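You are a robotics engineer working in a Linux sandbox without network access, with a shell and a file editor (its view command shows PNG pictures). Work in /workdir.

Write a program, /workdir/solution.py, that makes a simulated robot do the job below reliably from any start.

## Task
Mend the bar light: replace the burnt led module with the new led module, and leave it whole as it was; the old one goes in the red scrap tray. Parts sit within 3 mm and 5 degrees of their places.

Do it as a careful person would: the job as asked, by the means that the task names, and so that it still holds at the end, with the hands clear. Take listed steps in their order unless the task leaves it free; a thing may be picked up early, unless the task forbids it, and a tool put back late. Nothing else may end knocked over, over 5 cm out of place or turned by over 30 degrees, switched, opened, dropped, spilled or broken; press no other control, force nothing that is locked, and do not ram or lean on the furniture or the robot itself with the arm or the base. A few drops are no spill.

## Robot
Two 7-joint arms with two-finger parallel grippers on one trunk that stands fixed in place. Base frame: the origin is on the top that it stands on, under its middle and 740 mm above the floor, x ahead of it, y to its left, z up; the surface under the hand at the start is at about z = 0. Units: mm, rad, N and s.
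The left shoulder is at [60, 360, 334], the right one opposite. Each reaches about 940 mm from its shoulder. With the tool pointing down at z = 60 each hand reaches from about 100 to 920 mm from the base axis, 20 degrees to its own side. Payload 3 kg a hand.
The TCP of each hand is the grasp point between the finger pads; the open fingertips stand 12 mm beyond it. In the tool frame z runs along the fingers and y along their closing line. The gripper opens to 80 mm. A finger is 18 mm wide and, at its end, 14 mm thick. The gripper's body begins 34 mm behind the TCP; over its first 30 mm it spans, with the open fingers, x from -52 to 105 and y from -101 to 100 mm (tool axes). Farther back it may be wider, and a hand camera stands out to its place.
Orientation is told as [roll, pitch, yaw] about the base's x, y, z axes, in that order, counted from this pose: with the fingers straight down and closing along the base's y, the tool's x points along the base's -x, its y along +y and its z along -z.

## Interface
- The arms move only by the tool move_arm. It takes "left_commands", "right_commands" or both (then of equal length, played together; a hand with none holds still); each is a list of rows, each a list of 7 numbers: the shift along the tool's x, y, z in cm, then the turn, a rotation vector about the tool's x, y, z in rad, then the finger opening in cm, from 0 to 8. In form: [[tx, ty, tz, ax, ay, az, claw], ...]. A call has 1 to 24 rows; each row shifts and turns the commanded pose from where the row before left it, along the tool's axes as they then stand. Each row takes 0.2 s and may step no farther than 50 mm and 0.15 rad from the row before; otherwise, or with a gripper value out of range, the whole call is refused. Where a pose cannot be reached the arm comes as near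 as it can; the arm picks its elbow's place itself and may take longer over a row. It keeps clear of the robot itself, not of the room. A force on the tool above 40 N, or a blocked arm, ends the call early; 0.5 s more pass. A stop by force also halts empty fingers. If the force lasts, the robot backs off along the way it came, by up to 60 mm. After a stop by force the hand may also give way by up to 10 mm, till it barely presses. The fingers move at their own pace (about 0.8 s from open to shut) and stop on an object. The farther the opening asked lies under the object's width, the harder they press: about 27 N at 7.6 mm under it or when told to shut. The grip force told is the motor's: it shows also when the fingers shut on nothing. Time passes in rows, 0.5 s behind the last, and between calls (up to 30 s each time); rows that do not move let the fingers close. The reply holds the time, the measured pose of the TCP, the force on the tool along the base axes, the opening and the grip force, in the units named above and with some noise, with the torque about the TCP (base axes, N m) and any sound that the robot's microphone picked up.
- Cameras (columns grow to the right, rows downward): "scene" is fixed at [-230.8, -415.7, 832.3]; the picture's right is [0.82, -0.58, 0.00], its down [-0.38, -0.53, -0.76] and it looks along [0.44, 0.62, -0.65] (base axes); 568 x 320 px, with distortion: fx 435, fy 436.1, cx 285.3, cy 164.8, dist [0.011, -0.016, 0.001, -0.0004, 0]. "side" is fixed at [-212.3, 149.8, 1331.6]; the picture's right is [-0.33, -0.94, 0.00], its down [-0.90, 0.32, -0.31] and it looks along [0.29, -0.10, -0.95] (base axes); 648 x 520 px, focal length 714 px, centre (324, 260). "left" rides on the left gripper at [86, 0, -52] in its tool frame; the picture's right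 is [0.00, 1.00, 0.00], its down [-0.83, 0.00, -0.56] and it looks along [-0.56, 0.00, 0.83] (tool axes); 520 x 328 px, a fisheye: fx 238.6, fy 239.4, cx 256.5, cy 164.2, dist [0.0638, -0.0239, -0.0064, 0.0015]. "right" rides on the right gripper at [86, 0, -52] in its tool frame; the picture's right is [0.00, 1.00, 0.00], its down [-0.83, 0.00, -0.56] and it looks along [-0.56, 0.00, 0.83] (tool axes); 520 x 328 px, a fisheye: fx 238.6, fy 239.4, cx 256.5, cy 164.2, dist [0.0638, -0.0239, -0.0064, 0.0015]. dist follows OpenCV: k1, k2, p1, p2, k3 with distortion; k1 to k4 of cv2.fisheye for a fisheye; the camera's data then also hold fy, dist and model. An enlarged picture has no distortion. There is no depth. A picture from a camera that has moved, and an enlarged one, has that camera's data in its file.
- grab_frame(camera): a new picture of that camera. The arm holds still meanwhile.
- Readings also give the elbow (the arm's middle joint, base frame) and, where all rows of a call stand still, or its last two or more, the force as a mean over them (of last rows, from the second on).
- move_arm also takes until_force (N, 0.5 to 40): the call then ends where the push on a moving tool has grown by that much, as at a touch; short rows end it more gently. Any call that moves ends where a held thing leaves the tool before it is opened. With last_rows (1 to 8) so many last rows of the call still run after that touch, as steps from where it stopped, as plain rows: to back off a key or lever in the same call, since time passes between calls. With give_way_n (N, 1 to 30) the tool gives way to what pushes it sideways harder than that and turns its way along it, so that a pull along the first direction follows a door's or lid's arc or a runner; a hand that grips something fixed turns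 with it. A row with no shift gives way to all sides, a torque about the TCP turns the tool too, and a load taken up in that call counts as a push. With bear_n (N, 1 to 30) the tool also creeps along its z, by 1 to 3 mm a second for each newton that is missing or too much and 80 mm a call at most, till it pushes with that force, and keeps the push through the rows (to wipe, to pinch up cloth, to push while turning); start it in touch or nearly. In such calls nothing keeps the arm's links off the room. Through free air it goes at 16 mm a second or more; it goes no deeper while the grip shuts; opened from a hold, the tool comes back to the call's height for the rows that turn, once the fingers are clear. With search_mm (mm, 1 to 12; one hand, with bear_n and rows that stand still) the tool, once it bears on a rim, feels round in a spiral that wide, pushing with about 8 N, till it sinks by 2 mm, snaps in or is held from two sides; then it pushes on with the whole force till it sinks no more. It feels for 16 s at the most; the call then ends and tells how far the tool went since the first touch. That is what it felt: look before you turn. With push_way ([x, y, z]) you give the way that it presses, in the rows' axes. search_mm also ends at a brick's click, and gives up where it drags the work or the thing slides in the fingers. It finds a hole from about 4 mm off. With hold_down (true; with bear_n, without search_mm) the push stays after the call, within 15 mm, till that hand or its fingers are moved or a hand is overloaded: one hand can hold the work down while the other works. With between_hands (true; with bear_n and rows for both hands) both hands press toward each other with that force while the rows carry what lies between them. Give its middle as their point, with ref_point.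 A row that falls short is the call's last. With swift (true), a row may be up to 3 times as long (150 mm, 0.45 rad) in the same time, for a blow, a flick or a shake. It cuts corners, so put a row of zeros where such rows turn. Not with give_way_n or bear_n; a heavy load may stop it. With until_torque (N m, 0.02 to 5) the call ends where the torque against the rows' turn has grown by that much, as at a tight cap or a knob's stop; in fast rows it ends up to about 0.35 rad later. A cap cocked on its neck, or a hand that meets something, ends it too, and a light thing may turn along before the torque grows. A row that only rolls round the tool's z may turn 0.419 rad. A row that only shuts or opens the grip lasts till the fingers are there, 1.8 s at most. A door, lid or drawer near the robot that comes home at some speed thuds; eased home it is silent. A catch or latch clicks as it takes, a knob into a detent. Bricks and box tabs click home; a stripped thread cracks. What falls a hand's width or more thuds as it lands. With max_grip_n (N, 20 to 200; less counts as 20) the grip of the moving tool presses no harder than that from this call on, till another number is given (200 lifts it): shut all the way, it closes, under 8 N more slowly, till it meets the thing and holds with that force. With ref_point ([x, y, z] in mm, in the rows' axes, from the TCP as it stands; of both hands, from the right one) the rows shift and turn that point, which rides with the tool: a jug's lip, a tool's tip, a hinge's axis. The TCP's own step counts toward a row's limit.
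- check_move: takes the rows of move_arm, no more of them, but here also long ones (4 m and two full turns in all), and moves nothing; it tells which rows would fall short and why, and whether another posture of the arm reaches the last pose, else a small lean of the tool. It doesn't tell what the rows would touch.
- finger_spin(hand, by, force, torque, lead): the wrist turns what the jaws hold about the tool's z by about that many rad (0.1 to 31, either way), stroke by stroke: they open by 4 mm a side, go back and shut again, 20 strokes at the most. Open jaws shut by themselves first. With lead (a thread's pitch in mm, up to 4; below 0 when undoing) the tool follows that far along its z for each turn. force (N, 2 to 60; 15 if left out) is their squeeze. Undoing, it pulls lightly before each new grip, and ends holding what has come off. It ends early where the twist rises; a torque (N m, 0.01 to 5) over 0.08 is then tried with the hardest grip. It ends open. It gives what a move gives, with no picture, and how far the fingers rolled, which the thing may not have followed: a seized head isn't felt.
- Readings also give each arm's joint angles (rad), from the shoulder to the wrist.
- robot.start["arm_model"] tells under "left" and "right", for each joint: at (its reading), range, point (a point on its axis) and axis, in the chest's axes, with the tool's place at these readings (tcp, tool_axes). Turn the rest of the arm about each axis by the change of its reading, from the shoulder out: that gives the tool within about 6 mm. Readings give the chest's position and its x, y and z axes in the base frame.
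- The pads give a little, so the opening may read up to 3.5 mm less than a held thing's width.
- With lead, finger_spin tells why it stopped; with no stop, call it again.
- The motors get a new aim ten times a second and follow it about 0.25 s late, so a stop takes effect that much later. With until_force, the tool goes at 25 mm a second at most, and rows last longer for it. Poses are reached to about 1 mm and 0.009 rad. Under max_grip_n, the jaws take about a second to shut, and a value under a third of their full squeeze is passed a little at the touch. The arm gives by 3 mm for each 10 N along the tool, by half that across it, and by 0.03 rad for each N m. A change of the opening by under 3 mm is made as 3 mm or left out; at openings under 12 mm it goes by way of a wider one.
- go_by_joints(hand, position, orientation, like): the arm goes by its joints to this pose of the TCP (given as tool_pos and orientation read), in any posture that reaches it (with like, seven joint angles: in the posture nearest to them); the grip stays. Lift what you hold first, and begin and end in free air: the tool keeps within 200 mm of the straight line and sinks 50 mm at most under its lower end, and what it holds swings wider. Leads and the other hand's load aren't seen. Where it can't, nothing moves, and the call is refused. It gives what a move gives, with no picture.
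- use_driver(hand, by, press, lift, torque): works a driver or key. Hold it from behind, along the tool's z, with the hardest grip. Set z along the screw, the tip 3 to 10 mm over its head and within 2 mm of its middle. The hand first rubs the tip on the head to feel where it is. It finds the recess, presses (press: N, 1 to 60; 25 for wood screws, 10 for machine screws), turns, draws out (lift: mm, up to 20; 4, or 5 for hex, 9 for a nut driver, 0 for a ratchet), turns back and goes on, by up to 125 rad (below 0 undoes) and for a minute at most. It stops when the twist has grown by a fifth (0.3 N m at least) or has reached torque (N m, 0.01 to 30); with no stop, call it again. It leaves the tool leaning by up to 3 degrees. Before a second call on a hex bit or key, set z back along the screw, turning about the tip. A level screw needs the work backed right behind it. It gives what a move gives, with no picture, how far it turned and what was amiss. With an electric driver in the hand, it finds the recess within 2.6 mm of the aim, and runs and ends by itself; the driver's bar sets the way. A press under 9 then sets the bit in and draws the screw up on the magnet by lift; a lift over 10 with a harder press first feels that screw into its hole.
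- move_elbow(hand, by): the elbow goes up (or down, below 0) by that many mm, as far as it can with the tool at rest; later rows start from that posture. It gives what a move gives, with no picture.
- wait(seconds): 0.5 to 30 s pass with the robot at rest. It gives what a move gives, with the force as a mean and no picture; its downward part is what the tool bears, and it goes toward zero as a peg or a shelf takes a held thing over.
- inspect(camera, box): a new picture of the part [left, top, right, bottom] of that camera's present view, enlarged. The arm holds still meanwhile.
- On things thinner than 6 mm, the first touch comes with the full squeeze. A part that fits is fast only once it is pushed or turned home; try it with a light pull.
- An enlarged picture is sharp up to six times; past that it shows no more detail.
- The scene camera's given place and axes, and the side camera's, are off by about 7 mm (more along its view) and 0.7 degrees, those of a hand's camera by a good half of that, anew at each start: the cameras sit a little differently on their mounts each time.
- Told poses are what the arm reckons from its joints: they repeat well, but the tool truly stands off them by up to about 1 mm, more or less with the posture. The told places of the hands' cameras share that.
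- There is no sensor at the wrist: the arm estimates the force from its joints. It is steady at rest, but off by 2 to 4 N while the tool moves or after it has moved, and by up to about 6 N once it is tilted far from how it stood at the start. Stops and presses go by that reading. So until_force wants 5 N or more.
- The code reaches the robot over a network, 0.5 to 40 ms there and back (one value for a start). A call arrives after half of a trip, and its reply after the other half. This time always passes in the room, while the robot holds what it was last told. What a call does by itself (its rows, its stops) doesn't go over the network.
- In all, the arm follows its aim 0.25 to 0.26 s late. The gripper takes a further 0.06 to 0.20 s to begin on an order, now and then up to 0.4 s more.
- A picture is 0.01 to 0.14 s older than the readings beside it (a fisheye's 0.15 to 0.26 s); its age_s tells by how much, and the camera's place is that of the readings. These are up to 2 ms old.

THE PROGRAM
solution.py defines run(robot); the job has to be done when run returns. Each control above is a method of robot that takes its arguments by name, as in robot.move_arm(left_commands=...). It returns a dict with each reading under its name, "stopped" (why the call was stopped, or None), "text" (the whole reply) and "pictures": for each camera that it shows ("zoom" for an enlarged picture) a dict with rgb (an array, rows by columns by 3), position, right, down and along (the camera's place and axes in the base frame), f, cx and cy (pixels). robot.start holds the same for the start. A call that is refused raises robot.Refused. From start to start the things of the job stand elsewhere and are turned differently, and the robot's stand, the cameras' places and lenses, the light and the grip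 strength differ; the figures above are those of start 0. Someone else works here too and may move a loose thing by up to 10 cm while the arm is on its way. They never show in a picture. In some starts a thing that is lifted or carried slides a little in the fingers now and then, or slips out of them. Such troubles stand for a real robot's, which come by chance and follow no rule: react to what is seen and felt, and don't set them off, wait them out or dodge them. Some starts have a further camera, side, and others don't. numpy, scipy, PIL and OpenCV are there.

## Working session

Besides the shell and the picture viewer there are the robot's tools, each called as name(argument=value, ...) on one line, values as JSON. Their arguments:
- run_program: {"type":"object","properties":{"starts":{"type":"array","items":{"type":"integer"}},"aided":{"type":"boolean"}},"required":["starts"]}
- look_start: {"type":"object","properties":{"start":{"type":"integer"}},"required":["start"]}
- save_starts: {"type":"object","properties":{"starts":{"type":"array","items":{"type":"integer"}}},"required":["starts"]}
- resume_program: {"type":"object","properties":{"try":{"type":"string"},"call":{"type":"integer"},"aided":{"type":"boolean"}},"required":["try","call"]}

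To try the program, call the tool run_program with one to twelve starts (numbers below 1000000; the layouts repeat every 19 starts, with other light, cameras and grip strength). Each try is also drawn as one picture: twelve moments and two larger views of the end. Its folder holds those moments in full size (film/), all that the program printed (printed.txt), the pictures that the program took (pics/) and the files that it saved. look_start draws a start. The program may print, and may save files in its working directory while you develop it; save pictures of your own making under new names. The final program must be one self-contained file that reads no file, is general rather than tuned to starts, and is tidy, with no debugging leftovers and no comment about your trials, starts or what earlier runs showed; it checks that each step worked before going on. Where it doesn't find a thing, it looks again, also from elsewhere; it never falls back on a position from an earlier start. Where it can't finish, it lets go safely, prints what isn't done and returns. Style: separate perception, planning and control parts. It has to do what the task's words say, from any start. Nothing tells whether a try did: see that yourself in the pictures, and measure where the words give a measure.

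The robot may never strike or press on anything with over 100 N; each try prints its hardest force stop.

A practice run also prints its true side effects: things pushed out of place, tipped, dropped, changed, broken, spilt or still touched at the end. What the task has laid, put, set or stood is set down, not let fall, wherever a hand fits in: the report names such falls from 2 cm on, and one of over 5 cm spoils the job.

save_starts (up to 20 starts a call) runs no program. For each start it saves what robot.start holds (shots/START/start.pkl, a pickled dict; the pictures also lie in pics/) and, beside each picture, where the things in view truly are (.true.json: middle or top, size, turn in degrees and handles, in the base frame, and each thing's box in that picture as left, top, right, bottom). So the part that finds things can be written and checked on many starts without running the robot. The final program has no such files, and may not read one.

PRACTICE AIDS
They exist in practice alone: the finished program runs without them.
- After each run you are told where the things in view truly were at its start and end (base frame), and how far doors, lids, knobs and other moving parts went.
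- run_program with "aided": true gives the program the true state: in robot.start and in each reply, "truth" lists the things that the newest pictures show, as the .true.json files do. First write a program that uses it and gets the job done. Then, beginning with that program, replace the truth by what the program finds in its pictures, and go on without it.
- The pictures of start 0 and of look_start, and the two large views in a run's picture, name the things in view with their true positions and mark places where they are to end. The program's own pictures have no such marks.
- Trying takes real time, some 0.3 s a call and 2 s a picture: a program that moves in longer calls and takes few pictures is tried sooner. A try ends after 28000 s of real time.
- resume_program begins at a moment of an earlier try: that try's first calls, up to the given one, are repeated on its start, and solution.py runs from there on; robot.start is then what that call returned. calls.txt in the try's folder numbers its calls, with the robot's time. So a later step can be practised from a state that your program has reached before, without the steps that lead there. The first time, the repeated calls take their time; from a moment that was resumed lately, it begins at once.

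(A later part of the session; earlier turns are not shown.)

```bash
cd /workdir && cat src/c_plan.py
```

```text
# ======================================================================
# Planning
# ======================================================================
# A slab is (x, y, yaw, half length, half width, z): z is the top of an
# obstacle, and the underside of something that the arm moves.

FINGER_ROOM = 8.0       # the play on each side of a part as the fingers come and go
TRAVEL_GAP = 8.0
WORK_GAP = 4.0
HOVER = 25.0
EMPTY_TRAVEL = 80.0     # empty fingers travel above everything that lies on the mat
LONGEST_DRAG = 38.0
SEARCH_EFFORT = 4000
STANCE_SCALE = np.array([1, 1, 1, 110, 110])
REFUSAL_SCALE = np.array([1, 1, 0.7, 60, 200])
REFUSAL_RADIUS = 14.0   # round a stance that the robot has said it can't take
ROUTE_TRIES = 7

SHOULDER_HEIGHT = 333.0
WRIST_HEIGHT = 207.0    # over the TCP
WRIST_OFFSET = 88.0
FOLDED_ARM = 215.0      # shoulder to wrist with the elbow bent all the way
STRETCHED_ARM = 715.0
BASE_RADIUS = 80.0
SHOULDER_RADIUS = 135.0
BASE_ROOM = 100.0       # between the hand's body and the axis of the other arm's base
SHOULDER_ROOM = 192.0   # between the wrist and the other arm's shoulder
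HAND_BODY = np.array([(0, 0, 0, 25, 101, 55), (-34, 0, 0, 86, 20, 55)], float)
POLE = (-25.0, 0.0, 0.0, 75.0, 48.0, 1000.0)
POLE_CORE = np.array([-40.0, 0.0, 0.0, 68.0, 30.0, 1000.0])

ASIDE, SEAT, SCRAP = "aside", "seat", "scrap"


@dataclass
class Goal:
    """Where a part is to go; if aside, then maybe for a taker (arm, grasp) to carry it on."""
    kind: str
    taker: tuple = None


def slab(pose, x, y, half_length, half_width, z):
    centre = apply(pose, [x, y, 0.0])
    return centre[0], centre[1], yaw_of(pose), half_length, half_width, pose[2, 3] + z


def outline(thing):
    return slab(thing.pose, 0, 0, thing.shape.length / 2, thing.shape.width / 2, thing.shape.height)


def side_gaps(a, b):
    """How far apart two slabs are in plan view (below 0: they overlap); broadcasts."""
    dx, dy = b[..., 0] - a[..., 0], b[..., 1] - a[..., 1]
    cos, sin = abs(np.cos(a[..., 2] - b[..., 2])), abs(np.sin(a[..., 2] - b[..., 2]))
    gap = -np.inf
    for own, other in ((a, b), (b, a)):
        c, s = np.cos(own[..., 2]), np.sin(own[..., 2])
        along = abs(dx * c + dy * s) - own[..., 3] - other[..., 3] * cos - other[..., 4] * sin
        across = abs(dy * c - dx * s) - own[..., 4] - other[..., 3] * sin - other[..., 4] * cos
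        gap = np.maximum(gap, np.maximum(along, across))
    return gap


def point_gaps(slabs, point):
    """How far a point is from each slab in plan view."""
    dx, dy = point[0] - slabs[..., 0], point[1] - slabs[..., 1]
    cos, sin = np.cos(slabs[..., 2]), np.sin(slabs[..., 2])
    return np.hypot(np.maximum(0, abs(dx * cos + dy * sin) - slabs[..., 3]),
                    np.maximum(0, abs(dy * cos - dx * sin) - slabs[..., 4]))


def body_slabs():
    """The hand's body, its front box, the camera and the wrist in the upright frame."""
    return np.array([(0, 0, 0, 26, 101, 34), (40, 0, 0, 13, 22, 40), (-91, 0, 0, 8, 15, 45),
                     (-91, 0, 0, 20, 15, 54), (0, 0, 0, 33, 101, 50), (0, 0, 0, 90, 90, 105)], float)


def finger_slabs(opening):
    return np.array([row for side in (1, -1) for row in (
        (0, side * (opening / 2 + 7), 0, 9, 7, -12), (0, side * (opening / 2 + 13), 0, 11, 13, 8))], float)


def hand_slabs(opening):
    return np.vstack([body_slabs(), finger_slabs(opening)])


def part_slab(shape, in_hand):
    """The held part as a slab that stays level when the tool leans as it did at the grip."""
    pose = FINGERS_DOWN @ in_hand
    level = frame_at(pitch=stance_of(inverse(in_hand))[4]) @ pose
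    return np.array([slab(level, 0, 0, shape.length / 2, shape.width / 2, 0)])


def placed(slabs, stances, leaning=True):
    """Slabs that ride with the tool at each stance, in the base frame: stances x slabs x 6."""
    q = np.atleast_2d(stances)[:, None, :]
    cos, sin = np.cos(q[..., 3]), np.sin(q[..., 3])
    lean = q[..., 4] * leaning
    x = slabs[:, 0] * np.cos(lean) + slabs[:, 5] * np.sin(lean)
    z = slabs[:, 5] * np.cos(lean) - slabs[:, 0] * np.sin(lean) - slabs[:, 3] * abs(np.sin(lean))
    return np.stack(np.broadcast_arrays(
        q[..., 0] + cos * x - sin * slabs[:, 1], q[..., 1] + sin * x + cos * slabs[:, 1],
        q[..., 3] + slabs[:, 2], slabs[:, 3], slabs[:, 4], q[..., 2] + z), axis=-1)


@dataclass
class Grasp:
    """Where the tool holds a part: turn 0 or pi is across it, else by its ends."""
    shape: Shape
    shift: float
    turn: float
    lean: float = 0.0
    awkwardness: float = 0.0

    @property
    def span(self):
        return self.shape.width if abs(math.sin(self.turn)) < 0.5 else self.shape.length

    @property
    def opening(self):
        return min(80.0, self.span + 2 * FINGER_ROOM)

    @property
    def hover(self):
        return max(HOVER, self.shape.height - self.shape.grip_height + 24)

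    @property
    def in_hand(self):
        height = self.shape.grip_height + 7 * abs(self.lean)
        return inverse(frame_at(z=height, yaw=self.turn) @ frame_at(self.shift, pitch=self.lean) @ FINGERS_DOWN)


def grasps_for(shape, by_ends=False):
    """Long parts are taken a little short of their middle, so that the camera sees their near end."""
    shifts = {CLIP: (0,), MODULE: (0, -12, 12, -20)}.get(shape, (-12, -25, -38))
    leans = (0.0, -0.12, -0.2, -0.3) if shape in (CLIP, MODULE) else (0.0,)
    grasps = [Grasp(shape, shift, turn, lean, 100 * rank - 800 * lean)
              for lean in leans for rank, shift in enumerate(shifts) for turn in (0.0, math.pi)]
    if by_ends and shape.length < 60:
        grasps += [Grasp(shape, 0, turn, lean, 50 - 800 * lean) for lean in leans for turn in (math.pi / 2, -math.pi / 2)]
    return grasps


class Planner:
    """Chooses views, grasps, places to set things down, and paths."""

    def __init__(self, bench, mat, arms):
        self.bench, self.mat, self.arms = bench, mat, arms
        self.refusals = {arm: [] for arm in arms}

    def forget_refusals(self):
        for refused in self.refusals.values():
            refused.clear()

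    # ---- obstacles

    def obstacles(self, without=()):
        bench, slabs = self.bench, []
        if bench.housing.pose is not None and bench.housing not in without:
            pose = bench.housing.pose
            slabs.append(slab(pose, 0, 0, HOUSING.length / 2, HOUSING.width / 2, BED_TOP + MODULE.height))
            for end in (1, -1):
                slabs.append(slab(pose, end * PEG_X, 0, 12, HOUSING.width / 2, BLOCK_TOP))
                slabs.append(slab(pose, end * PEG_X, 0, 4, 4, HOUSING.height))
        if bench.tray.pose is not None:
            half_length, half_width = TRAY.length / 2, TRAY.width / 2
            for side in (1, -1):
                slabs.append(slab(bench.tray.pose, side * (half_length - 3), 0, 3, half_width, TRAY.height))
                slabs.append(slab(bench.tray.pose, 0, side * (half_width - 3), half_length, 3, TRAY.height))
        carried = [arm.held for arm in self.arms]
        for thing in (*bench.parts, bench.rest):
            hidden = thing.seated and bench.housing in without
            if thing.pose is not None and not hidden and thing not in without and thing not in carried:
                slabs.append(outline(thing))
        return np.array(slabs, float).reshape(-1, 6)

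    def leaflet_gaps(self, movers):
        """The leaflet leans back, so at each height its face lies elsewhere."""
        height = np.clip(movers[..., 5], 0, LEAFLET.height)
        if self.bench.leaflet.pose is None:
            return movers[..., 5] - LEAFLET.height
        pose = self.bench.leaflet.pose
        front = height * LEAFLET_LEAN
        middle = (front + LEAFLET.width) / 2
        section = np.stack(np.broadcast_arrays(
            pose[0, 3] + pose[0, 1] * middle, pose[1, 3] + pose[1, 1] * middle, yaw_of(pose),
            LEAFLET.length / 2 + 10, (LEAFLET.width - front) / 2), axis=-1)
        return np.maximum(side_gaps(movers, section), movers[..., 5] - LEAFLET.height - 10) - 2

    def gaps(self, movers, fixed):
        gaps = self.leaflet_gaps(movers)
        if len(fixed):
            a = movers[:, :, None, :]
            gaps = np.minimum(gaps, np.maximum(side_gaps(a, fixed), a[..., 5] - fixed[:, 5]).min(axis=2))
        return gaps.min(axis=1)

    def hand_room(self, slabs, stances, without=()):
        """The least gap between these slabs of the hand and the room, for each stance."""
        return self.gaps(placed(slabs, stances), self.obstacles(without))

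    def load_room(self, load, stances, without=()):
        """The same for a carried part, of which the robot knows nothing."""
        movers = placed(load, stances, leaning=False)
        feet = [(arm.shoulder[0] - 80, arm.shoulder[1], 0, 80, 100, 1000) for arm in self.arms]
        radius = np.interp(movers[..., 5], (130, 230), (BASE_RADIUS, SHOULDER_RADIUS))
        bases = [(point_gaps(movers, arm.shoulder) - radius).min(axis=1) for arm in self.arms]
        return np.minimum.reduce([self.gaps(movers, np.vstack([self.obstacles(without), POLE, feet])), *bases])

    # ---- reach

    @staticmethod
    def for_arm(arm, stances):
        """The same stances with the yaw wound so that it lies within the wrist's range."""
        stances = np.array(stances, float)
        heading = np.arctan2(stances[..., 1] - arm.shoulder[1], stances[..., 0] - arm.shoulder[0])
        middle = heading - arm.side * math.pi / 4
        stances[..., 3] = middle + wrap(stances[..., 3] - middle)
        return stances

    def other_base(self, arm):
        return next(other for other in self.arms if other is not arm).shoulder

    def reach_margin(self, arm, stances):
        """A rough measure in mm of how easily the arm takes each stance (below 0: it can't)."""
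        q = np.atleast_2d(stances)
        wrist = q[:, :2] + WRIST_HEIGHT * np.sin(q[:, 4:]) * np.stack([np.cos(q[:, 3]), np.sin(q[:, 3])], axis=-1)
        rise = q[:, 2] + WRIST_HEIGHT * np.cos(q[:, 4]) - SHOULDER_HEIGHT
        offset, other = wrist - arm.shoulder, self.other_base(arm)
        length = np.hypot(np.hypot(*offset.T) - WRIST_OFFSET, rise)
        twist = abs(q[:, 3] - np.arctan2(offset[:, 1], offset[:, 0]) + arm.side * math.pi / 4)
        neighbour = np.hypot(np.hypot(*(wrist - other).T), np.minimum(0, rise)) - np.clip(rise, 0, 80)
        body = placed(HAND_BODY, q)
        refusals = [np.linalg.norm((q - refused) * REFUSAL_SCALE, axis=1) - REFUSAL_RADIUS
                    for refused in self.refusals[arm]]
        return np.minimum.reduce([length - FOLDED_ARM, STRETCHED_ARM - length, (2.7 - twist) * 100,
                                  neighbour - SHOULDER_ROOM, point_gaps(body, other).min(axis=1) - BASE_ROOM,
                                  side_gaps(body, POLE_CORE).min(axis=1), *refusals])

    # ---- paths

    def roadmap(self, arm, start, goal):
        """Stances to travel by: the two ends, stances above and behind them, and a coarse grid."""
        near = [end + [-back * math.cos(end[3]), -back * math.sin(end[3]), rise, 0, 0]
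                for end in (start, goal) for back in (0, 60) for rise in (0, 12, 25, 40, 60, 100, 180)]
        yaws = np.append(np.arange(-5, 6) * 0.7, [start[3], goal[3]])
        yaws = yaws[(yaws > min(start[3], goal[3]) - 0.8) & (yaws < max(start[3], goal[3]) + 0.8)]
        grid = np.stack(np.meshgrid(np.arange(150.0, 400, 55), np.arange(-420.0, 421, 70), [70.0, 110, 170, 290],
                                    yaws, [goal[4] if arm.held else 0.0]), axis=-1).reshape(-1, 5)
        return np.vstack([start, goal, near[1:14], near[15:], grid]), 28

    def search_path(self, arm, start, goal, spare_reach):
        """The shortest clear way through the roadmap; empty fingers keep high, a load keeps low."""
        hand = hand_slabs(max(arm.opening, arm.claw))
        load = None if arm.held is None else part_slab(arm.held.shape, arm.in_hand)
        end_reach = self.reach_margin(arm, [start, goal])

        def room(stances):
            from_ends = np.linalg.norm(stances[:, None, :3] - [start[:3], goal[:3]], axis=-1)
            wanted = np.minimum(spare_reach, (end_reach - 1 + np.maximum(0, from_ends - 60) / 4).min(axis=1))
            gaps = [self.reach_margin(arm, stances) - wanted, self.hand_room(hand, stances) - WORK_GAP]
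            if load is not None:
                gaps.append(self.load_room(load, stances) - TRAVEL_GAP)
            return np.minimum.reduce(gaps)

        def passable(a, b):
            if np.allclose(a[[0, 1, 3, 4]], b[[0, 1, 3, 4]]):
                return self.reach_margin(arm, [a, b]).min() >= min(0.0, end_reach.min() - 1)
            return room(np.linspace(a, b, 2 + int(np.linalg.norm((b - a) * STANCE_SCALE) / 10))).min() >= 0

        nodes, near_count = self.roadmap(arm, start, goal)
        usable = (np.arange(len(nodes)) < near_count) | (room(nodes) >= 0)
        nodes = nodes[usable]
        to_goal = np.linalg.norm((nodes - goal) * STANCE_SCALE, axis=1)
        parents, queue = {}, [(0.0, 0.0, 0, 0)]
        for _ in range(SEARCH_EFFORT):
            while queue and queue[0][2] in parents:
                heapq.heappop(queue)
            if not queue:
                break
            _, cost, node, parent = heapq.heappop(queue)
            if not passable(nodes[parent], nodes[node]):
                continue
            parents[node] = parent
            if node == 1:
                path = []
                while node:
                    path.insert(0, nodes[node])
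                    node = parents[node]
                return path
            length = np.linalg.norm((nodes - nodes[node]) * STANCE_SCALE, axis=1)
            sideways = np.hypot(*(nodes - nodes[node])[:, :2].T)
            low, high = np.minimum(nodes[:, 2], nodes[node, 2]), np.maximum(nodes[:, 2], nodes[node, 2])
            total = cost + 10 + length + sideways * (high / 150 if arm.held else 2.0 * (low < EMPTY_TRAVEL))
            for other in np.flatnonzero((length < 170) | (np.arange(len(nodes)) < near_count) | (node < near_count)):
                heapq.heappush(queue, (total[other] + 1.5 * to_goal[other], total[other], other, node))
        return None

    def route(self, arm, goal, then=()):
        """A path to the goal that the robot itself also finds clear, or None."""
        for _ in range(ROUTE_TRIES):
            path = self.search_path(arm, arm.stance, goal, 30.0) or self.search_path(arm, arm.stance, goal, 0.0)
            refused = [] if path is None else arm.refused_stances(path + list(then))
            if not refused:
                return path
            self.refusals[arm] += refused
            if any(np.linalg.norm((end - stance) * REFUSAL_SCALE) < REFUSAL_RADIUS
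                   for end in (goal, *then) for stance in refused):
                return None
        self.refusals[arm].append(goal)
        return None

    # ---- where to look from

    def survey_stances(self, arm):
        spots = [(330, 330, 2.1), (230, 60, 1.6), (300, -150, 1.7), (380, 420, 1.6), (300, 0, 2.6), (200, -60, 0.3)]
        return [self.for_arm(arm, [x, arm.side * y, 300, -arm.side * yaw, 0]) for x, y, yaw in spots]

    def stances_facing(self, arm, point, height):
        """Stances at that height, all round a point, from which the camera has it in plain view."""
        yaws = np.arange(-12, 12) * math.pi / 12
        for slope in (0.6, 0.85, 1.1):
            back = (height + 52 - point[2]) * slope - 86
            stances = self.for_arm(arm, np.stack(np.broadcast_arrays(
                point[0] - back * np.cos(yaws), point[1] - back * np.sin(yaws), height, yaws, 0.0), axis=-1))
            stances = stances[(self.hand_room(hand_slabs(80), stances) > TRAVEL_GAP + 10)
                              & (self.reach_margin(arm, stances) > 10)]
            if len(stances):
                break
        return stances

    def lookouts(self, arm, point, height, count):
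        """Stances that face a point from different sides, the nearest first."""
        for rise in (0, 80, 160):
            stances = self.stances_facing(arm, point, height + rise)
            if len(stances):
                break
        chosen = []
        for stance in sorted(stances, key=lambda q: np.linalg.norm((q - arm.stance) * [1, 1, 1, 100, 0])):
            if len(chosen) < count and all(abs(wrap(stance[3] - q[3])) > 0.9 for q in chosen):
                chosen.append(stance)
        return chosen

    def calibration_stances(self, arm):
        """Views of the light from two heights and from sides far apart."""
        centre = self.bench.housing.pose[:3, 3]
        chosen = self.lookouts(arm, centre, 230, 1)
        for height in (130, 170, 230, 300):
            stances = self.stances_facing(arm, centre, height)
            if len(stances) and np.ptp(stances[:, 3]) > 1.5:
                middle = (stances[:, 3].min() + stances[:, 3].max()) / 2
                return chosen + [stances[np.argmin(abs(stances[:, 3] - middle - turn))] for turn in (-1.3, 0, 1.3)]
        return chosen + self.lookouts(arm, centre, 170, 3)

    def hover_for(self, arm, target):
        """The least height over the target at which the held part may be moved sideways."""
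        load = part_slab(arm.held.shape, arm.in_hand)
        for height in range(int(HOVER), 90, 3):
            if self.load_room(load, raised(target, height))[0] > TRAVEL_GAP + 2:
                return float(height)
        return 90.0

    def peeks(self, arm, target):
        """Stances from which the camera sees past the held part to its goal."""
        above = raised(target, self.hover_for(arm, target))
        sideways = np.array([-math.sin(target[3]), math.cos(target[3]), 0, 0, 0])
        stances = np.array([above + sideways * offset for offset in (55, -55, 40, -40)])
        load = part_slab(arm.held.shape, arm.in_hand)
        margin = np.minimum.reduce([self.reach_margin(arm, stances), self.load_room(load, stances) - TRAVEL_GAP,
                                    self.hand_room(hand_slabs(arm.opening), stances) - TRAVEL_GAP])
        return [stances[i] for i in np.argsort(-np.minimum(margin, 10), kind="stable") if margin[i] > 0] + [above]

    # ---- grasps

    def stance_for(self, arm, pose, in_hand):
        return self.for_arm(arm, stance_of(pose @ inverse(in_hand)))

    def stances_over(self, arm, spots, z, in_hand):
        """The stances that put the held part on spots (x, y, yaw) at height z."""
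        q = stance_of(frame_at(z=z) @ inverse(in_hand))
        cos, sin = np.cos(spots[:, 2]), np.sin(spots[:, 2])
        return self.for_arm(arm, np.stack(np.broadcast_arrays(
            spots[:, 0] + cos * q[0] - sin * q[1], spots[:, 1] + sin * q[0] + cos * q[1],
            q[2], spots[:, 2] + q[3], q[4]), axis=-1))

    def work_margin(self, arm, stances, grasp, part, support=None):
        """How comfortably the open hand fits round the part at each stance and above it (below 0: not at all)."""
        stances = np.atleast_2d(stances)
        return np.minimum.reduce([self.hand_room(body_slabs(), stances, [part]) - WORK_GAP,
                                  self.hand_room(finger_slabs(grasp.opening), stances, [part, support]) - WORK_GAP,
                                  self.reach_margin(arm, stances),
                                  self.reach_margin(arm, raised(stances, grasp.hover + 5))])

    @staticmethod
    def stance_cost(arm, stances, margin):
        heading = np.arctan2(stances[..., 1] - arm.shoulder[1], stances[..., 0] - arm.shoulder[0])
        return (4 * np.maximum(0, 25 - margin) + 30 * np.maximum(0, 6 - margin)
                + 40 * np.maximum(0, abs(stances[..., 3] - heading) - 1.2))

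    def transfers(self, part, goal, working):
        """(arm, grasp, goal) for moving the part, the easiest first; then ways with a stop on the mat."""
        support = self.bench.housing if part.seated else self.bench.rest
        for direct in (True, False):
            ways = []
            for arm in self.arms:
                for grasp in grasps_for(part.shape, by_ends=not direct and not part.seated):
                    origin = self.stance_for(arm, part.pose, grasp.in_hand)
                    margin = self.work_margin(arm, origin, grasp, part, support)[0]
                    if margin > 0:
                        cost = self.stance_cost(arm, origin, margin) + grasp.awkwardness + 100 * (arm is not working)
                        ways.append((cost, arm, grasp, origin))
            stages = [goal] if direct else [Goal(ASIDE, taker) for taker in self.takers(part, goal)]
            plans = []
            for cost, arm, grasp, origin in sorted(ways, key=lambda way: way[0]):
                if len(plans) >= 4 and cost > min(plan[0] for plan in plans):
                    break
                for stage in stages:
                    places = self.places(arm, part, stage, grasp, grasp.in_hand, origin)
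                    if places:
                        plans.append((cost + places[0][0], arm, grasp, stage))
            for _, arm, grasp, stage in sorted(plans, key=lambda plan: plan[0])[:4]:
                yield arm, grasp, stage

    def takers(self, part, goal):
        """The best (arm, grasp) for bringing the part to its goal, if it could be picked up at will."""
        ways = []
        for arm in self.arms if goal.kind != ASIDE else ():
            for grasp in grasps_for(part.shape):
                places = self.places(arm, part, goal, grasp, grasp.in_hand, None)
                if places:
                    ways.append((places[0][0] + grasp.awkwardness, arm, grasp))
        return [way[1:] for way in sorted(ways, key=lambda way: way[0])[:3]]

    # ---- places

    def places(self, arm, part, goal, grasp, in_hand, origin):
        """(cost, pose) of the best ways to set the part down at its goal."""
        if goal.kind == SEAT:
            return self.seat_places(arm, part, grasp, in_hand)
        if goal.kind == SCRAP:
            return self.tray_places(arm, part, grasp, in_hand)
        return self.free_places(arm, part, grasp, in_hand, origin, goal.taker)

    def seat_places(self, arm, part, grasp, in_hand):
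        places = []
        for turn in (0.0,) if part.shape is CLIP else (0.0, math.pi):
            pose = self.bench.housing.pose @ part.seat @ frame_at(yaw=turn)
            stance = self.stance_for(arm, pose, in_hand)
            margin = self.work_margin(arm, stance, grasp, part, self.bench.housing)[0]
            if margin > -2:
                places.append((self.stance_cost(arm, stance, margin), pose))
        return sorted(places, key=lambda place: place[0])

    @staticmethod
    def best_places(spots, z, cost, count=3):
        places = []
        for i in np.argsort(cost):
            if len(places) == count or not np.isfinite(cost[i]):
                break
            if all(np.hypot(*(spots[i, :2] - pose[:2, 3])) + 60 * abs(wrap(spots[i, 2] - yaw_of(pose))) > 35
                   for _, pose in places):
                places.append((cost[i], frame_at(spots[i, 0], spots[i, 1], z, spots[i, 2])))
        return places

    def tray_places(self, arm, part, grasp, in_hand):
        tray = self.bench.tray.pose
        grid = np.array([(x, y, 0) for x in range(-40, 41, 8) for y in range(-24, 25, 4)], float)
        spots = np.array([(*point[:2], yaw_of(tray) + turn) for point in apply(tray, grid)
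                          for turn in np.arange(-6, 6) * math.pi / 6])
        z = tray[2, 3] + TRAY_FLOOR
        stances = self.stances_over(arm, spots, z, in_hand)
        margin = np.minimum(self.work_margin(arm, stances, grasp, part),
                            self.load_room(part_slab(part.shape, in_hand), stances, [part]) - WORK_GAP)
        margin = np.minimum(margin, self.reach_margin(arm, raised(stances, TRAY.height + 10)))
        cost = self.stance_cost(arm, stances, margin) + np.hypot(*(spots[:, :2] - tray[:2, 3]).T)
        return self.best_places(spots, z, np.where(margin > 2, cost, np.inf))

    def free_places(self, arm, part, grasp, in_hand, origin, taker=None):
        """Bare mat near the origin, out of the way of all other work."""
        shape = part.shape
        spots = np.stack(np.meshgrid(np.arange(30, 400, 12.0), np.arange(-420, 421, 12.0),
                                     np.arange(-12, 12) * math.pi / 12), axis=-1).reshape(-1, 3)
        spots = spots[self.mat.room_at(spots[:, :2]) > shape.width / 2 + 10]
        stances = self.stances_over(arm, spots, 0.0, in_hand)
        load = part_slab(shape, in_hand)
        keep = self.reach_margin(arm, raised(stances, 70)) > 12
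        keep[keep] = side_gaps(placed(load, stances[keep], False), self.finger_zones(part)).min(axis=1) > 0
        low = np.vstack([load, finger_slabs(grasp.opening)[::2]])
        keep[keep] = self.mat.room_under(placed(low, stances[keep], False)).min(axis=1) > 8
        spots, stances = spots[keep], stances[keep]
        if not len(spots):
            return []
        margin = np.minimum.reduce([
            self.work_margin(arm, stances, grasp, None if part.seated else part) - 4,
            self.load_room(load, stances, [part]) - 14,
            side_gaps(placed(load, stances, False), self.finger_zones(part)).min(axis=1) + 6,
            self.mat.room_from_strangers(placed(body_slabs()[:3], stances)).min(axis=1)])
        if taker is not None:
            next_arm, next_grasp = taker
            next_stances = self.stances_over(next_arm, spots, 0.0, next_grasp.in_hand)
            margin = np.minimum(margin, self.work_margin(next_arm, next_stances, next_grasp, part) - 8)
        cramped = np.maximum(0, 70 - self.reach_margin(arm, stances)) + np.maximum(0, 140 - stances[:, 0])
        cost = (self.stance_cost(arm, stances, margin) + 2.5 * cramped
                + 0.5 * np.hypot(*(stances[:, :2] - origin[:2]).T) + 30 * abs(stances[:, 3] - origin[3]))
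        return self.best_places(spots, 0.0, np.where(margin > 0, cost, np.inf))

    def finger_zones(self, part):
        """Ground that the fingers need beside the other things."""
        bench = self.bench
        zones = [slab(bench.housing.pose, 0, 0, HOUSING.length / 2 + 10, HOUSING.width / 2 + 28, 0), outline(bench.tray)]
        for other in bench.parts:
            if other is not part and not other.seated and other.pose is not None:
                ends = 30 if other is bench.spare else 8
                zones.append(slab(other.pose, 0, 0, other.shape.length / 2 + ends, other.shape.width / 2 + 32, 0))
        return np.array(zones)

    # ---- making room round the light

    def light_margins(self, shifts):
        """For each shift of the housing, how well the worst of its seats can be reached."""
        bench = self.bench
        seats = [(part.shape, part.seat) for part in (*bench.clips, bench.cover)]
        if not bench.spare.seated:
            slots = [module_seat(slot) for slot in (-1, 0, 1)] if bench.spare.seat is None else [bench.spare.seat]
            seats += [(MODULE, seat) for seat in slots]
        worst = np.inf
        for shape, seat in seats:
            best = -np.inf
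            for arm in self.arms:
                for grasp in grasps_for(shape):
                    if grasp.lean == 0 or shape is CLIP:
                        stances = self.stance_for(arm, bench.housing.pose @ seat, grasp.in_hand) + shifts
                        best = np.maximum(best, np.minimum.reduce([
                            self.hand_room(hand_slabs(grasp.opening), stances, [bench.housing]) - WORK_GAP,
                            self.reach_margin(arm, stances), self.reach_margin(arm, raised(stances, grasp.hover + 5))]))
            worst = np.minimum(worst, best)
        return worst

    def better_shift(self, wanted, home):
        """None if all seats are reached well enough, else the least shift of the housing that helps."""
        housing = self.bench.housing
        now = self.light_margins(np.zeros((1, 5)))[0]
        if now >= wanted:
            return None
        steps = np.arange(-60, 61, 4.0)
        shifts = np.array([(x, y, 0, 0, 0) for x in steps for y in steps])
        shifts = shifts[np.hypot(*(housing.pose[:2, 3] + shifts[:, :2] - home[:2, 3]).T) <= LONGEST_DRAG]
        slid = self.load_room(np.array([outline(housing)]) * [1, 1, 1, 1, 1, 0], shifts, [housing])
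        shifts = shifts[slid > TRAVEL_GAP]
        if not len(shifts):
            return None
        margins = np.minimum(self.light_margins(shifts), wanted + 8)
        best = np.argmax(margins - 0.1 * np.hypot(*shifts[:, :2].T))
        return shifts[best] if margins[best] > now + 3 else None

    def drags(self, shift):
        """(arm, part, grasp) for sliding the light by its cover or by an end, the easiest first."""
        housing, cover = self.bench.housing, self.bench.cover
        handles = [(housing, Grasp(HOUSING, end * PEG_X, turn, lean, 200 - 800 * lean))
                   for end in (1, -1) for turn in (0.0, math.pi) for lean in (0.0, -0.15)]
        if cover.seated:
            handles += [(cover, Grasp(COVER, along, turn, 0.0, 2 * abs(along)))
                        for along in range(-60, 61, 15) for turn in (0.0, math.pi)]
        ways = []
        for arm in self.arms:
            for part, grasp in handles:
                stance = self.stance_for(arm, part.pose, grasp.in_hand)
                margin = self.work_margin(arm, [stance, stance + shift], grasp, part, housing).min()
                if margin > 0:
                    ways.append((self.stance_cost(arm, stance, margin) + grasp.awkwardness, arm, part, grasp))
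        return [way[1:] for way in sorted(ways, key=lambda way: way[0])[:4]]
```

```bash
cd /workdir && cat src/d_control.py && cat src/stub_vision.py
```

```text
# ======================================================================
# Control
# ======================================================================

MAX_ROWS = 24
FREE_STEP = 40.0        # mm a row with empty fingers
CARRY_STEP = 25.0
TURN_STEP = 0.14
GENTLE_GRIP = 20
FULL_GRIP = 200


class Arm:
    """One arm: keeps track of the commanded pose and turns stances into rows."""

    def __init__(self, robot, name):
        self.robot, self.name = robot, name
        self.side = 1 if name == "left" else -1
        self.shoulder = np.array(robot.start["arm_model"][name]["point"][0][:2], float)
        self.sounds = ""
        self.held = None        # the Thing in the fingers
        self.in_hand = None     # its pose in the tool's frame
        self._read(robot.start)
        self.claw = min(80.0, self.opening)
        self.aim = self.tool.copy()
        self.stance = stance_of(self.tool)

    def _read(self, reply):
        roll, pitch, yaw = reply[self.name + "_orientation"]
        self.tool = frame_at(*reply[self.name + "_tool_pos"], yaw, pitch, roll) @ FINGERS_DOWN
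        self.opening = reply[self.name + "_opening"]
        self.force = np.array(reply[self.name + "_ft_force"], float)
        self.sounds += " ".join(line for line in reply["text"].splitlines() if line.startswith("heard"))

    def _rows(self, stances):
        rows, last = [], self.aim
        for stance in stances:
            pose = tool_frame(stance)
            step = inverse(last) @ pose
            turn = Rotation.from_matrix(step[:3, :3]).as_rotvec()
            rows.append([*(step[:3, 3] / 10).tolist(), *turn.tolist(), self.claw / 10])
            last = pose
        return rows

    def _pieces(self, path, step, turn_step):
        stances, last = [], self.stance
        for goal in path:
            change = goal - last
            count = max(1, math.ceil(np.linalg.norm(change[:3]) / step),
                        math.ceil(np.linalg.norm(change[3:]) / turn_step))
            stances += [last + change * (i + 1) / count for i in range(count)]
            last = goal
        return stances

    def _take_measured_pose(self):
        stance = stance_of(self.tool)
        stance[3] = self.stance[3] + wrap(stance[3] - self.stance[3])
        self.aim, self.stance = self.tool.copy(), stance

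    def _send(self, stances, **options):
        """Plays the stances; tells whether the arm got through them."""
        reply = self.robot.move_arm(**{self.name + "_commands": self._rows(stances)}, **options)
        self._read(reply)
        first, last = self.stance, stances[-1]
        if reply["stopped"] is None and "out of reach" not in reply["text"]:
            self.aim, self.stance = tool_frame(last), last
            return True
        if np.allclose(first[[0, 1, 3, 4]], last[[0, 1, 3, 4]]) and "out of reach" not in reply["text"]:
            self.stance = raised(last, self.tool[2, 3] - last[2])
            self.aim = tool_frame(self.stance)
        else:
            turned = np.array([first[3]] + [s[3] for s in stances])
            nearest = np.argmin(abs(wrap(turned - stance_of(self.tool)[3])))
            self.stance = np.array([*first[:3], turned[nearest], 0.0])
            self._take_measured_pose()
        return False

    def _check_hold(self):
        if self.held is not None and self.opening < min(self.held.shape.width, self.held.shape.length) - 8:
            raise Slipped(f"the {self.held.label} slipped out of the fingers")

    def _trim_aim(self):
        """In free air the measured pose slowly corrects what is believed to be commanded."""
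        error = inverse(self.aim) @ self.tool
        trim = np.eye(4)
        trim[:3, :3] = Rotation.from_rotvec(0.2 * Rotation.from_matrix(error[:3, :3]).as_rotvec()).as_matrix()
        trim[:3, 3] = 0.2 * error[:3, 3]
        self.aim = self.aim @ trim

    def refused_stances(self, path):
        """Asks the robot about a path; gives the stances on it that it would not get to."""
        coarseness = 1.0
        while len(stances := self._pieces(path, 40 * coarseness, 0.3 * coarseness)) > MAX_ROWS:
            coarseness *= 1.3
            if coarseness > 8:
                return [path[len(path) // 2]]
        try:
            text = self.robot.check_move(**{self.name + "_commands": self._rows(stances)})["text"]
        except self.robot.Refused:
            return [path[len(path) // 2]]
        short = re.search(r"would fall short: row (\d+)", text)
        if short is None:
            return []
        return [stances[int(short[1]) - 1]] + stances[-1:] * ("no clear posture" in text)

    def take_posture(self, joints):
        """Swings the elbow round while the tool ends where it is; keeps the old posture if it can't."""
        x, y, z, yaw, pitch = self.stance.tolist()
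        try:
            self._read(self.robot.go_by_joints(hand=self.name, position=[x, y, z],
                                               orientation=[0.0, pitch, wrap(yaw)], like=joints))
        except self.robot.Refused:
            return
        self.aim = tool_frame(self.stance)

    def follow(self, path, step=None, settle=0, free=True):
        """Goes along the stances of a path."""
        step = step or (CARRY_STEP if self.held else FREE_STEP)
        stances = self._pieces(path, step, TURN_STEP)
        stances += [stances[-1]] * settle
        for start in range(0, len(stances), MAX_ROWS):
            arrived = self._send(stances[start:start + MAX_ROWS])
            self._check_hold()
            if not arrived:
                raise Trouble(f"the {self.name} arm was stopped on its way")
        if free:
            self._trim_aim()

    def lower(self, height, force, step=2.0):
        """Sinks to that height or until it bears on something; tells whether it touched."""
        stances = self._pieces([raised(self.stance, height - self.stance[2])], step, TURN_STEP)
        for start in range(0, len(stances), MAX_ROWS):
            arrived = self._send(stances[start:start + MAX_ROWS], until_force=force)
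            self._check_hold()
            if not arrived:
                return True
        return False

    def set_claw(self, opening, **options):
        self.claw = opening
        self._send([self.stance] * 2, **options)

    def close(self):
        """Meets the part gently, then holds it with the full grip."""
        self.set_claw(0.0, max_grip_n=GENTLE_GRIP)
        self.set_claw(0.0, max_grip_n=FULL_GRIP)

    def release(self, opening):
        self.held = self.in_hand = None
        self.set_claw(opening)

    def heard(self):
        sounds, self.sounds = self.sounds, ""
        return sounds


class Mat:
    """stub: bare mat = rectangle minus strangers"""
    def room_at(self, xy):
        r = np.minimum.reduce([xy[..., 0] - 10, 400 - xy[..., 0], 480 - abs(xy[..., 1])])
        for c, rad in (((0, 0), 60), ((40, 360), 110), ((40, -360), 110)):
            r = np.minimum(r, np.hypot(xy[..., 0] - c[0], xy[..., 1] - c[1]) - rad)
        return r
    def room_under(self, slabs):
        return self.room_at(slabs[..., :2]) - slabs[..., 4]
    def room_from_strangers(self, slabs):
        return side_gaps(slabs, np.array([500, 440, 0, 80, 220, 0.]))


class Eyes:
    def __init__(self, robot, bench, mat):
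        self.robot, self.bench, self.mat = robot, bench, mat
        self.truth = {}
    def look(self, arm):
        reply = self.robot.grab_frame(camera=arm.name)
        return reply["truth"]
    @staticmethod
    def pose(t, near=None, period=math.pi):
        yaw = math.radians(t["yaw"])
        if near is not None:
            yaw = yaw_of(near) + wrap(yaw - yaw_of(near), period)
        return frame_at(t["centre"][0], t["centre"][1], round(t["centre"][2] - t["size"][2] / 2), yaw)
    def cands(self, thing, views):
        b = self.bench
        name = {HOUSING: "bar light housing", CLIP: "end clip", COVER: "glare frame", TRAY: "red scrap tray", LEAFLET: "leaflet",
                MODULE: "burnt led module" if thing is b.burnt else "led module"}[thing.shape]
        c = [t for v in views[::-1] for t in v if t["name"] == name]
        if thing is b.spare and not thing.seated:
            c = [t for t in c if b.housing.pose is None or np.abs(apply(inverse(b.housing.pose), t["centre"])[:2] / [100, 8]).max() > 1 or t["centre"][2] > 23]
        if thing.shape is CLIP:
            other = [k for k in b.clips if k is not thing][0]
            c = [t for t in c if np.hypot(*(np.array(t["centre"][:2]) - other.pose[:2, 3])) > 12]
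        if thing.pose is not None:
            c.sort(key=lambda t: np.hypot(*(np.array(t["centre"][:2]) - thing.pose[:2, 3])))
        return c
    def locate(self, thing, views):
        b = self.bench
        c = self.cands(thing, views)
        if not c:
            return False
        t = c[0]
        if t["tilt"] > 5: print("TILTED", t)
        pose = self.pose(t, thing.pose)
        if thing is b.leaflet:
            pose = self.pose(t, frame_at(yaw=-1.57)) @ frame_at(0, -96.5); pose[2, 3] = 0
        if thing is b.housing:
            b.move_housing(pose)
        else:
            thing.pose = pose
        if thing is b.spare and b.rest.pose is None and pose[2, 3] > 8:
            b.rest.pose = pose @ frame_at(z=-12)
        return True
    def calibrate(self, arm, views):
        return self.locate(self.bench.housing, views[-1:])
    def measure_hold(self, arm, view):
        part = arm.held
        part.pose = arm.tool @ arm.in_hand
        b = self.bench
        name = {CLIP: "end clip", COVER: "glare frame", MODULE: "burnt led module" if part is b.burnt else "led module"}[part.shape]
        c = sorted([t for t in view if t["name"] == name], key=lambda t: np.linalg.norm(t["centre"] - part.pose[:3, 3]))
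        if not c:
            print("held not in truth"); return True
        t = c[0]
        d = inverse(arm.tool)[:3, :3] @ (np.array(t["centre"]) - apply(part.pose, [0, 0, t["size"][2] / 2]))
        if abs(d).max() > 1.3 or t["tilt"] > 0:
            print("  hold off", part.label, np.round(d, 1), "tilt", t["tilt"])
        if abs(d).max() > 25:
            return False
        d[1] = 0; d[abs(d) < 1] = 0
        arm.in_hand = frame_at(*d) @ arm.in_hand
        return True
    def in_seat(self, part, views):
        c = self.cands(part, views) if part is not self.bench.spare else sorted([t for v in views for t in v if t["name"] == "led module"], key=lambda t: np.hypot(*(np.array(t["centre"][:2]) - part.pose[:2, 3])))
        if not c:
            print("seat not in truth"); return True
        d = np.linalg.norm(self.pose(c[0])[:3, 3] - part.pose[:3, 3])
        if d > 1.6: print("  seat off", part.label, round(d, 1))
        return d < 3.5
    def burnt_slot(self, view):
        c = [t for t in view if t["name"] == "burnt led module"]
        if c:
            slot = round(apply(inverse(self.bench.housing.pose), c[0]["centre"])[0] / 60)
            print("slot", slot)
            return slot
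```

```bash
cd /workdir && cat src/e_task.py && cat src/dev.py
```

```text
# ======================================================================
# The job
# ======================================================================

SAFE_HEIGHT = 400.0
GUARD_FORCE = 10.0
SNAP_FORCE = 30.0
SEAT_TOLERANCE = 3.0    # a part that misses its pins or peg stays 6 mm high or more
MAX_SETBACKS = 6


def drift(pose, other):
    """How far two poses are apart, counting a turn as the way of a point 60 mm out."""
    return np.hypot(*(pose[:2, 3] - other[:2, 3])) + 60 * abs(wrap(yaw_of(pose) - yaw_of(other)))


class Job:

    def __init__(self, robot):
        self.arms = [Arm(robot, "right"), Arm(robot, "left")]
        self.bench = Bench()
        self.mat = Mat()
        self.eyes = Eyes(robot, self.bench, self.mat)
        self.planner = Planner(self.bench, self.mat, self.arms)
        self.working = None
        self.home = None
        self.moves = 0
        self.comfort = 4.0

    # ---- getting about

    def park(self, arm):
        self.go(arm, np.array([300, arm.side * 760, SAFE_HEIGHT, arm.side * 0.8, 0]))

    def engage(self, arm):
        """Only one arm is over the mat at a time."""
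        if self.working not in (None, arm):
            self.park(self.working)
        self.working = arm

    def go(self, arm, goal, then=(), settle=0):
        path = self.planner.route(arm, goal, then)
        if path is None:
            raise Unreachable(f"the {arm.name} arm finds no way to {np.round(goal[:3])}")
        arm.follow(path, settle=settle)

    def look_from(self, arm, stance):
        self.go(arm, stance, settle=2)
        return self.eyes.look(arm)

    def views_from(self, arm, stances):
        """Pictures from those of the stances that the arm gets to."""
        for stance in stances:
            try:
                yield self.look_from(arm, stance)
            except Unreachable:
                continue

    # ---- finding things

    def survey(self):
        bench = self.bench
        for arm in self.arms:
            arm.follow([raised(arm.stance, SAFE_HEIGHT - arm.stance[2])])
        self.park(self.arms[1])
        for arm in self.arms:
            self.engage(arm)
            views = list(self.views_from(arm, self.planner.survey_stances(arm)[:2]))
            for thing in (bench.leaflet, bench.housing, bench.tray, bench.spare):
                self.eyes.locate(thing, views)
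            for thing in (bench.leaflet, bench.housing):
                if thing.pose is None:
                    self.hunt(thing)
            self.calibrate(arm)
        for thing in (bench.tray, bench.spare):
            if thing.pose is None:
                self.hunt(thing)

    def calibrate(self, arm):
        housing = self.bench.housing
        for _ in range(4):
            self.engage(arm)
            views = list(self.views_from(arm, self.planner.calibration_stances(arm)))
            if self.eyes.calibrate(arm, views):
                return
            self.hunt(housing)
        raise Trouble(f"the {arm.name} camera could not be calibrated")

    def hunt(self, thing):
        """Looks for a thing: first round its last place, then over the whole mat, with either arm."""
        first = self.working
        arms = [first] if first.held else sorted(self.arms, key=lambda arm: arm is not first)
        for arm in arms:
            self.engage(arm)
            stances = self.planner.survey_stances(arm)
            if thing.pose is not None:
                stances = self.planner.lookouts(arm, thing.pose[:3, 3], 170, 2) + stances
            for view in self.views_from(arm, stances):
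                if self.eyes.locate(thing, [view]):
                    return
        raise Trouble(f"the {thing.label} was not found")

    def sight(self, arm, thing):
        """Brings a thing's pose up to date; tells whether it was where it was believed to be."""
        believed = thing.pose
        if not self.eyes.locate(thing, [self.eyes.look(arm)]):
            self.hunt(thing)
            return False
        return drift(believed, thing.pose) < 8

    # ---- taking a part

    def grip(self, arm, part, grasp):
        """Closes the fingers on the part, by a last look from just above it."""
        anchor = self.bench.housing if part.seated else part
        target = self.planner.stance_for(arm, part.pose, grasp.in_hand)
        self.engage(arm)
        if abs(arm.claw - grasp.opening) > 1:
            arm.follow([raised(arm.stance, max(0.0, EMPTY_TRAVEL - 20 - arm.stance[2]))])
            arm.set_claw(grasp.opening)
        self.go(arm, raised(target, grasp.hover), then=[target], settle=2)
        if not self.sight(arm, anchor):
            raise Trouble(f"the {anchor.label} lies elsewhere")
        target = self.planner.stance_for(arm, part.pose, grasp.in_hand)
        arm.follow([raised(target, grasp.hover - 4)], settle=1)
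        if arm.lower(target[2], GUARD_FORCE) and arm.stance[2] > target[2] + 1.5:
            raise Trouble(f"the fingers met something above the {part.label}")
        arm.close()
        if abs(arm.opening - grasp.span + 1) > 3:
            arm.set_claw(grasp.opening)
            raise Trouble(f"the fingers did not close on the {part.label}")
        return target

    def pick(self, arm, part, grasp):
        target = self.grip(arm, part, grasp)
        arm.held, arm.in_hand = part, grasp.in_hand
        if part.seated and part.shape is CLIP:
            self.unsnap(arm, grasp)
        part.seated = False
        arm.follow([raised(target, 14)], step=3.5, free=False)
        arm.follow([raised(target, self.planner.hover_for(arm, target))], step=10, settle=2)
        self.check_hold(arm, self.eyes.look(arm))

    def make_room(self):
        """Slides the light a little if it stands too near the robot for the hands to get at all of it."""
        housing = self.bench.housing
        shift = self.planner.better_shift(self.comfort, self.home)
        if shift is None:
            return
        print("shift", shift[:2])
        for arm, handle, grasp in self.planner.drags(shift):
            try:
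                target = self.grip(arm, handle, grasp)
            except Unreachable:
                continue
            try:
                arm.follow([target + shift], step=3.0, free=False)
            finally:
                arm.set_claw(grasp.opening)
                self.bench.move_housing(frame_at(*(arm.stance - target)[:2]) @ housing.pose)
            arm.follow([raised(arm.stance, grasp.hover + 5)], step=8, settle=2)
            self.sight(arm, housing)
            return

    def unsnap(self, arm, grasp):
        """A straight pull would lift the whole light; a slight twist frees the clip."""
        start = arm.stance
        arm.heard()
        for twist in (0.02, 0.035, 0.05):
            arm.follow([start + [0, 0, 0.5, twist, 0], start + [0, 0, 1.0, -twist, 0], raised(start, 1.5)],
                       settle=1, free=False)
            if "pop" in arm.heard():
                return
        print("no pop")

    def check_hold(self, arm, view):
        if not self.eyes.measure_hold(arm, view):
            raise Trouble(f"the {arm.held.label} is not seen in the fingers")

    # ---- setting a part down

    def approach(self, arm, pose_of, anchor):
        """Brings the held part over its goal, by a last look at both; gives the stance that sets it down."""
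        planner = self.planner
        for _ in range(4):
            target = planner.stance_for(arm, pose_of(), arm.in_hand)
            believed = None if anchor is None else anchor.pose
            view = next(self.views_from(arm, planner.peeks(arm, target)), None)
            if view is None:
                raise Unreachable(f"the {arm.name} arm does not reach the place of the {arm.held.label}")
            self.check_hold(arm, view)
            if anchor is not None and not self.eyes.locate(anchor, [view]):
                self.hunt(anchor)
            elif anchor is None or drift(believed, anchor.pose) < 8:
                target = planner.stance_for(arm, pose_of(), arm.in_hand)
                self.go(arm, raised(target, planner.hover_for(arm, target)), then=[target], settle=1)
                return target
        raise Trouble(f"the place of the {arm.held.label} keeps changing")

    def set_down(self, arm, target, tolerance):
        arm.lower(target[2] - 0.5, GUARD_FORCE)
        if arm.stance[2] > target[2] + tolerance:
            arm.follow([raised(arm.stance, 20)], step=5)
            raise Trouble(f"the {arm.held.label} came to rest too high")

    def let_go(self, arm, pose, grasp):
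        part = arm.held
        arm.release(grasp.opening)
        part.pose = pose
        arm.follow([raised(arm.stance, grasp.hover)], step=7, settle=2)

    def snap(self, arm, target):
        arm.heard()
        for depth in (5.0, 7.0, 9.0, 11.0):
            stopped = arm.lower(target[2] - depth, SNAP_FORCE, step=1.0)
            if "snap" in arm.heard():
                break
            if stopped:
                print("no snap")
                break
        arm.follow([raised(target, -1.0)], step=2, free=False)

    def place(self, arm, goal, grasp):
        bench, part = self.bench, arm.held
        anchor = {SEAT: bench.housing, SCRAP: bench.tray}.get(goal.kind)
        places = self.planner.places(arm, part, goal, grasp, arm.in_hand, arm.stance)
        for _, pose in places:
            offset = pose if anchor is None else inverse(anchor.pose) @ pose
            def pose_of():
                return offset if anchor is None else anchor.pose @ offset
            try:
                target = self.approach(arm, pose_of, anchor)
                break
            except Unreachable:
                continue
        else:
            raise Unreachable(f"the {arm.name} arm has nowhere to put the {part.label}")
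        self.set_down(arm, target, SEAT_TOLERANCE if goal.kind == SEAT else 6.0)
        if goal.kind == SEAT and part.shape is CLIP:
            self.snap(arm, target)
        self.let_go(arm, pose_of(), grasp)
        self.confirm(arm, part, goal)

    def confirm(self, arm, part, goal):
        bench = self.bench
        view = self.eyes.look(arm)
        if goal.kind == SEAT:
            part.seated = True
            if self.eyes.locate(bench.housing, [view]) and self.eyes.in_seat(part, [view]):
                return
            raise Trouble(f"the {part.label} is not seen in its seat")
        if not self.eyes.locate(part, [view]):
            self.hunt(part)

    # ---- the order of the work

    def in_tray(self, part):
        x, y, _ = apply(inverse(self.bench.tray.pose), part.pose[:3, 3])
        return not part.seated and abs(x) < TRAY.length / 2 - 10 and abs(y) < TRAY.width / 2 - 10

    def next_move(self):
        """The part to be moved next and its goal, or None when all is done."""
        bench = self.bench
        if not bench.spare.seated:
            for part in (*bench.clips, bench.cover):
                if part.seated:
                    return part, Goal(ASIDE)
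            if bench.burnt.seat is None:
                self.find_burnt()
        if not self.in_tray(bench.burnt):
            return bench.burnt, Goal(SCRAP)
        for part in (bench.spare, bench.cover, *bench.clips):
            if not part.seated:
                return part, Goal(SEAT)
        return None

    def find_burnt(self):
        bench, arm = self.bench, self.working
        for view in self.views_from(arm, self.planner.lookouts(arm, bench.housing.pose[:3, 3], 130, 3)):
            if self.eyes.locate(bench.housing, [view]):
                slot = self.eyes.burnt_slot(view)
                if slot is not None:
                    bench.burnt.seat = bench.spare.seat = module_seat(slot)
                    bench.move_housing(bench.housing.pose)
                    return
        self.hunt(bench.housing)
        raise Trouble("the burnt module was not made out")

    def transfer(self, part, goal):
        for arm, grasp, stage in self.planner.transfers(part, goal, self.working):
            try:
                self.pick(arm, part, grasp)
            except Unreachable:
                continue
            self.deliver(arm, stage, grasp)
            return
        raise Unreachable(f"neither arm can move the {part.label}")

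    def deliver(self, arm, goal, grasp):
        for attempt in range(4):
            try:
                return self.place(arm, goal, grasp)
            except Trouble as trouble:
                if arm.held is None or isinstance(trouble, Slipped):
                    raise
                print("again:", trouble)
                if isinstance(trouble, Unreachable):
                    break
        self.place(arm, Goal(ASIDE), grasp)

    def recover(self, trouble):
        arm = self.working
        if isinstance(trouble, Slipped):
            part = arm.held
            part.pose = arm.tool @ arm.in_hand
            arm.release(60.0)
            self.hunt(part)
        elif arm.stance[2] < 90:
            arm.follow([raised(arm.stance, HOVER)], step=10)

    def mend(self):
        self.survey()
        self.home = self.bench.housing.pose
        for _ in range(MAX_SETBACKS):
            try:
                while (move := self.next_move()) is not None:
                    self.moves += 1
                    if self.moves > 16: raise SystemError("too many moves")
                    self.make_room()
                    self.transfer(*move)
                self.park(self.working)
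                return
            except Trouble as trouble:
                print("setback:", trouble)
                self.recover(trouble)
        raise Trouble("too many setbacks")


def run(robot):
    job = Job(robot)
    try:
        job.mend()
    except Trouble as trouble:
        print("Not finished:", trouble)


# ---------------------------------------------------------------- dev hooks
import pickle, sys, time, traceback


class Spy:
    """Wraps the robot: logs calls, records pictures with the state."""
    def __init__(self, robot):
        self._r = robot; self.start = robot.start; self.Refused = robot.Refused
        self.job = None; self.shots = []; self.log = []; self.n = 0; self.seen = {}; self.t = 0; self.checks = 0; self.failed = 0; self.last = robot.start
    def state(self):
        b = self.job.bench
        names = dict(housing=b.housing, clip0=b.clips[0], clip1=b.clips[1], cover=b.cover, burnt=b.burnt, spare=b.spare, rest=b.rest, tray=b.tray, leaflet=b.leaflet)
        st = {k: dict(pose=v.pose, seat=v.seat, seated=v.seated) for k, v in names.items()}
        arm = self.job.working
        st["held"] = next((k for k, v in names.items() if arm is not None and v is arm.held), None)
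        st["in_hand"] = None if arm is None else arm.in_hand
        return st
    def __getattr__(self, name):
        f = getattr(self._r, name)
        def call(**kw):
            if self.n > 900 or self.failed > 60: raise SystemError("too long")
            r = f(**kw); self.n += 1
            stack = "/".join(fr.name for fr in traceback.extract_stack()[:-1] if fr.name not in ("_run_module_as_main", "_run_code", "MAIN", "views_from", "look_from", "transfer", "deliver", "<module>", "run", "_send", "mend", "call", "<genexpr>", "<listcomp>", "wrapped"))[-70:]
            self.t = r.get("t", self.t)
            if name == "check_move":
                self.checks += 1
                if "would fall short" in r["text"]: self.failed += 1; self.log.append(f"{self.n} check {stack} {r['text'][:300]!r}")
                return r
            if "left_tool_pos" in r: self.last = r
            h = "left" if "left_commands" in kw or kw.get("camera") == "left" else "right"
            heard = [l for l in r["text"].splitlines() if l.startswith("heard")]
            self.log.append(f"{self.n} t={self.t} {name} {h} {stack} pos={r.get(h+'_tool_pos')} o={r.get(h+'_orientation')} F={r.get(h+'_ft_force')} open={r.get(h+'_opening')} {r['stopped'] or ''} {heard or ''} {'OUT OF REACH' if 'out of reach' in r['text'] else ''}")
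            if r["stopped"] and "until_force" not in kw: print(f"  #{self.n} STOP {stack[-40:]}: {r['stopped'][:90]}")
            if any("pop" not in l and "snap" not in l for l in heard): print(f"  #{self.n}", heard)
            for cam, p in (r.get("pictures") or {}).items():
                if name in ("grab_frame", "inspect"):
                    p = dict(p); p["png"] = cv2.imencode(".png", p.pop("rgb"))[1]
                    self.shots.append(dict(n=self.n, cam=kw["camera"], kind=cam, pic=p, stack=stack, truth=r.get("truth"), state=self.state(),
                                           reply={k: v for k, v in self.last.items() if k not in ("pictures", "truth", "text")}))
            if name == "grab_frame" and r.get("truth"):
                self.log.append("      " + "; ".join(f"{t['name'][:9]} {t['centre']} {t['yaw']} {t['tilt']}" for t in r["truth"] if "centre" in t and any(k in t["name"] for k in ("led", "clip", "glare", "opal", "housing", "red", "rest"))))
            return r
        return call


_Job = Job


def run(robot):
    spy = Spy(robot); t0 = time.time()
    job = spy.job = Job(spy)
    for name in ("pick", "place", "hunt"):
        def wrapped(*a, _f=getattr(job, name), _n=name):
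            d = [getattr(x, "label", None) or getattr(x, "name", None) or (x.kind + ("*" if x.taker else "") if hasattr(x, "kind") else f"g{x.shift:.0f}/{x.turn:.1f}/{x.lean}") for x in a]
            spy.log.append(f"== {_n} {d}")
            if _n != "place": print(f"#{spy.n} {_n}", *d, end="; " if _n == "pick" else "\n")
            else: print(d[1])
            return _f(*a)
        setattr(job, name, wrapped)
    try:
        MAIN(job)
    except Exception:
        traceback.print_exc(file=sys.stdout)
    finally:
        print("calls", spy.n, "checks", spy.checks, "failed", spy.failed, "pics", len(spy.shots), "t", spy.t, "real", round(time.time() - t0), "cpu", round(time.process_time()))
        pickle.dump(spy.shots, open("shots.pkl", "wb")); open("log.txt", "w").write("\n".join(spy.log))


def MAIN(job):
    try:
        job.mend()
    except Trouble as trouble:
        print("Not finished:", trouble)
```

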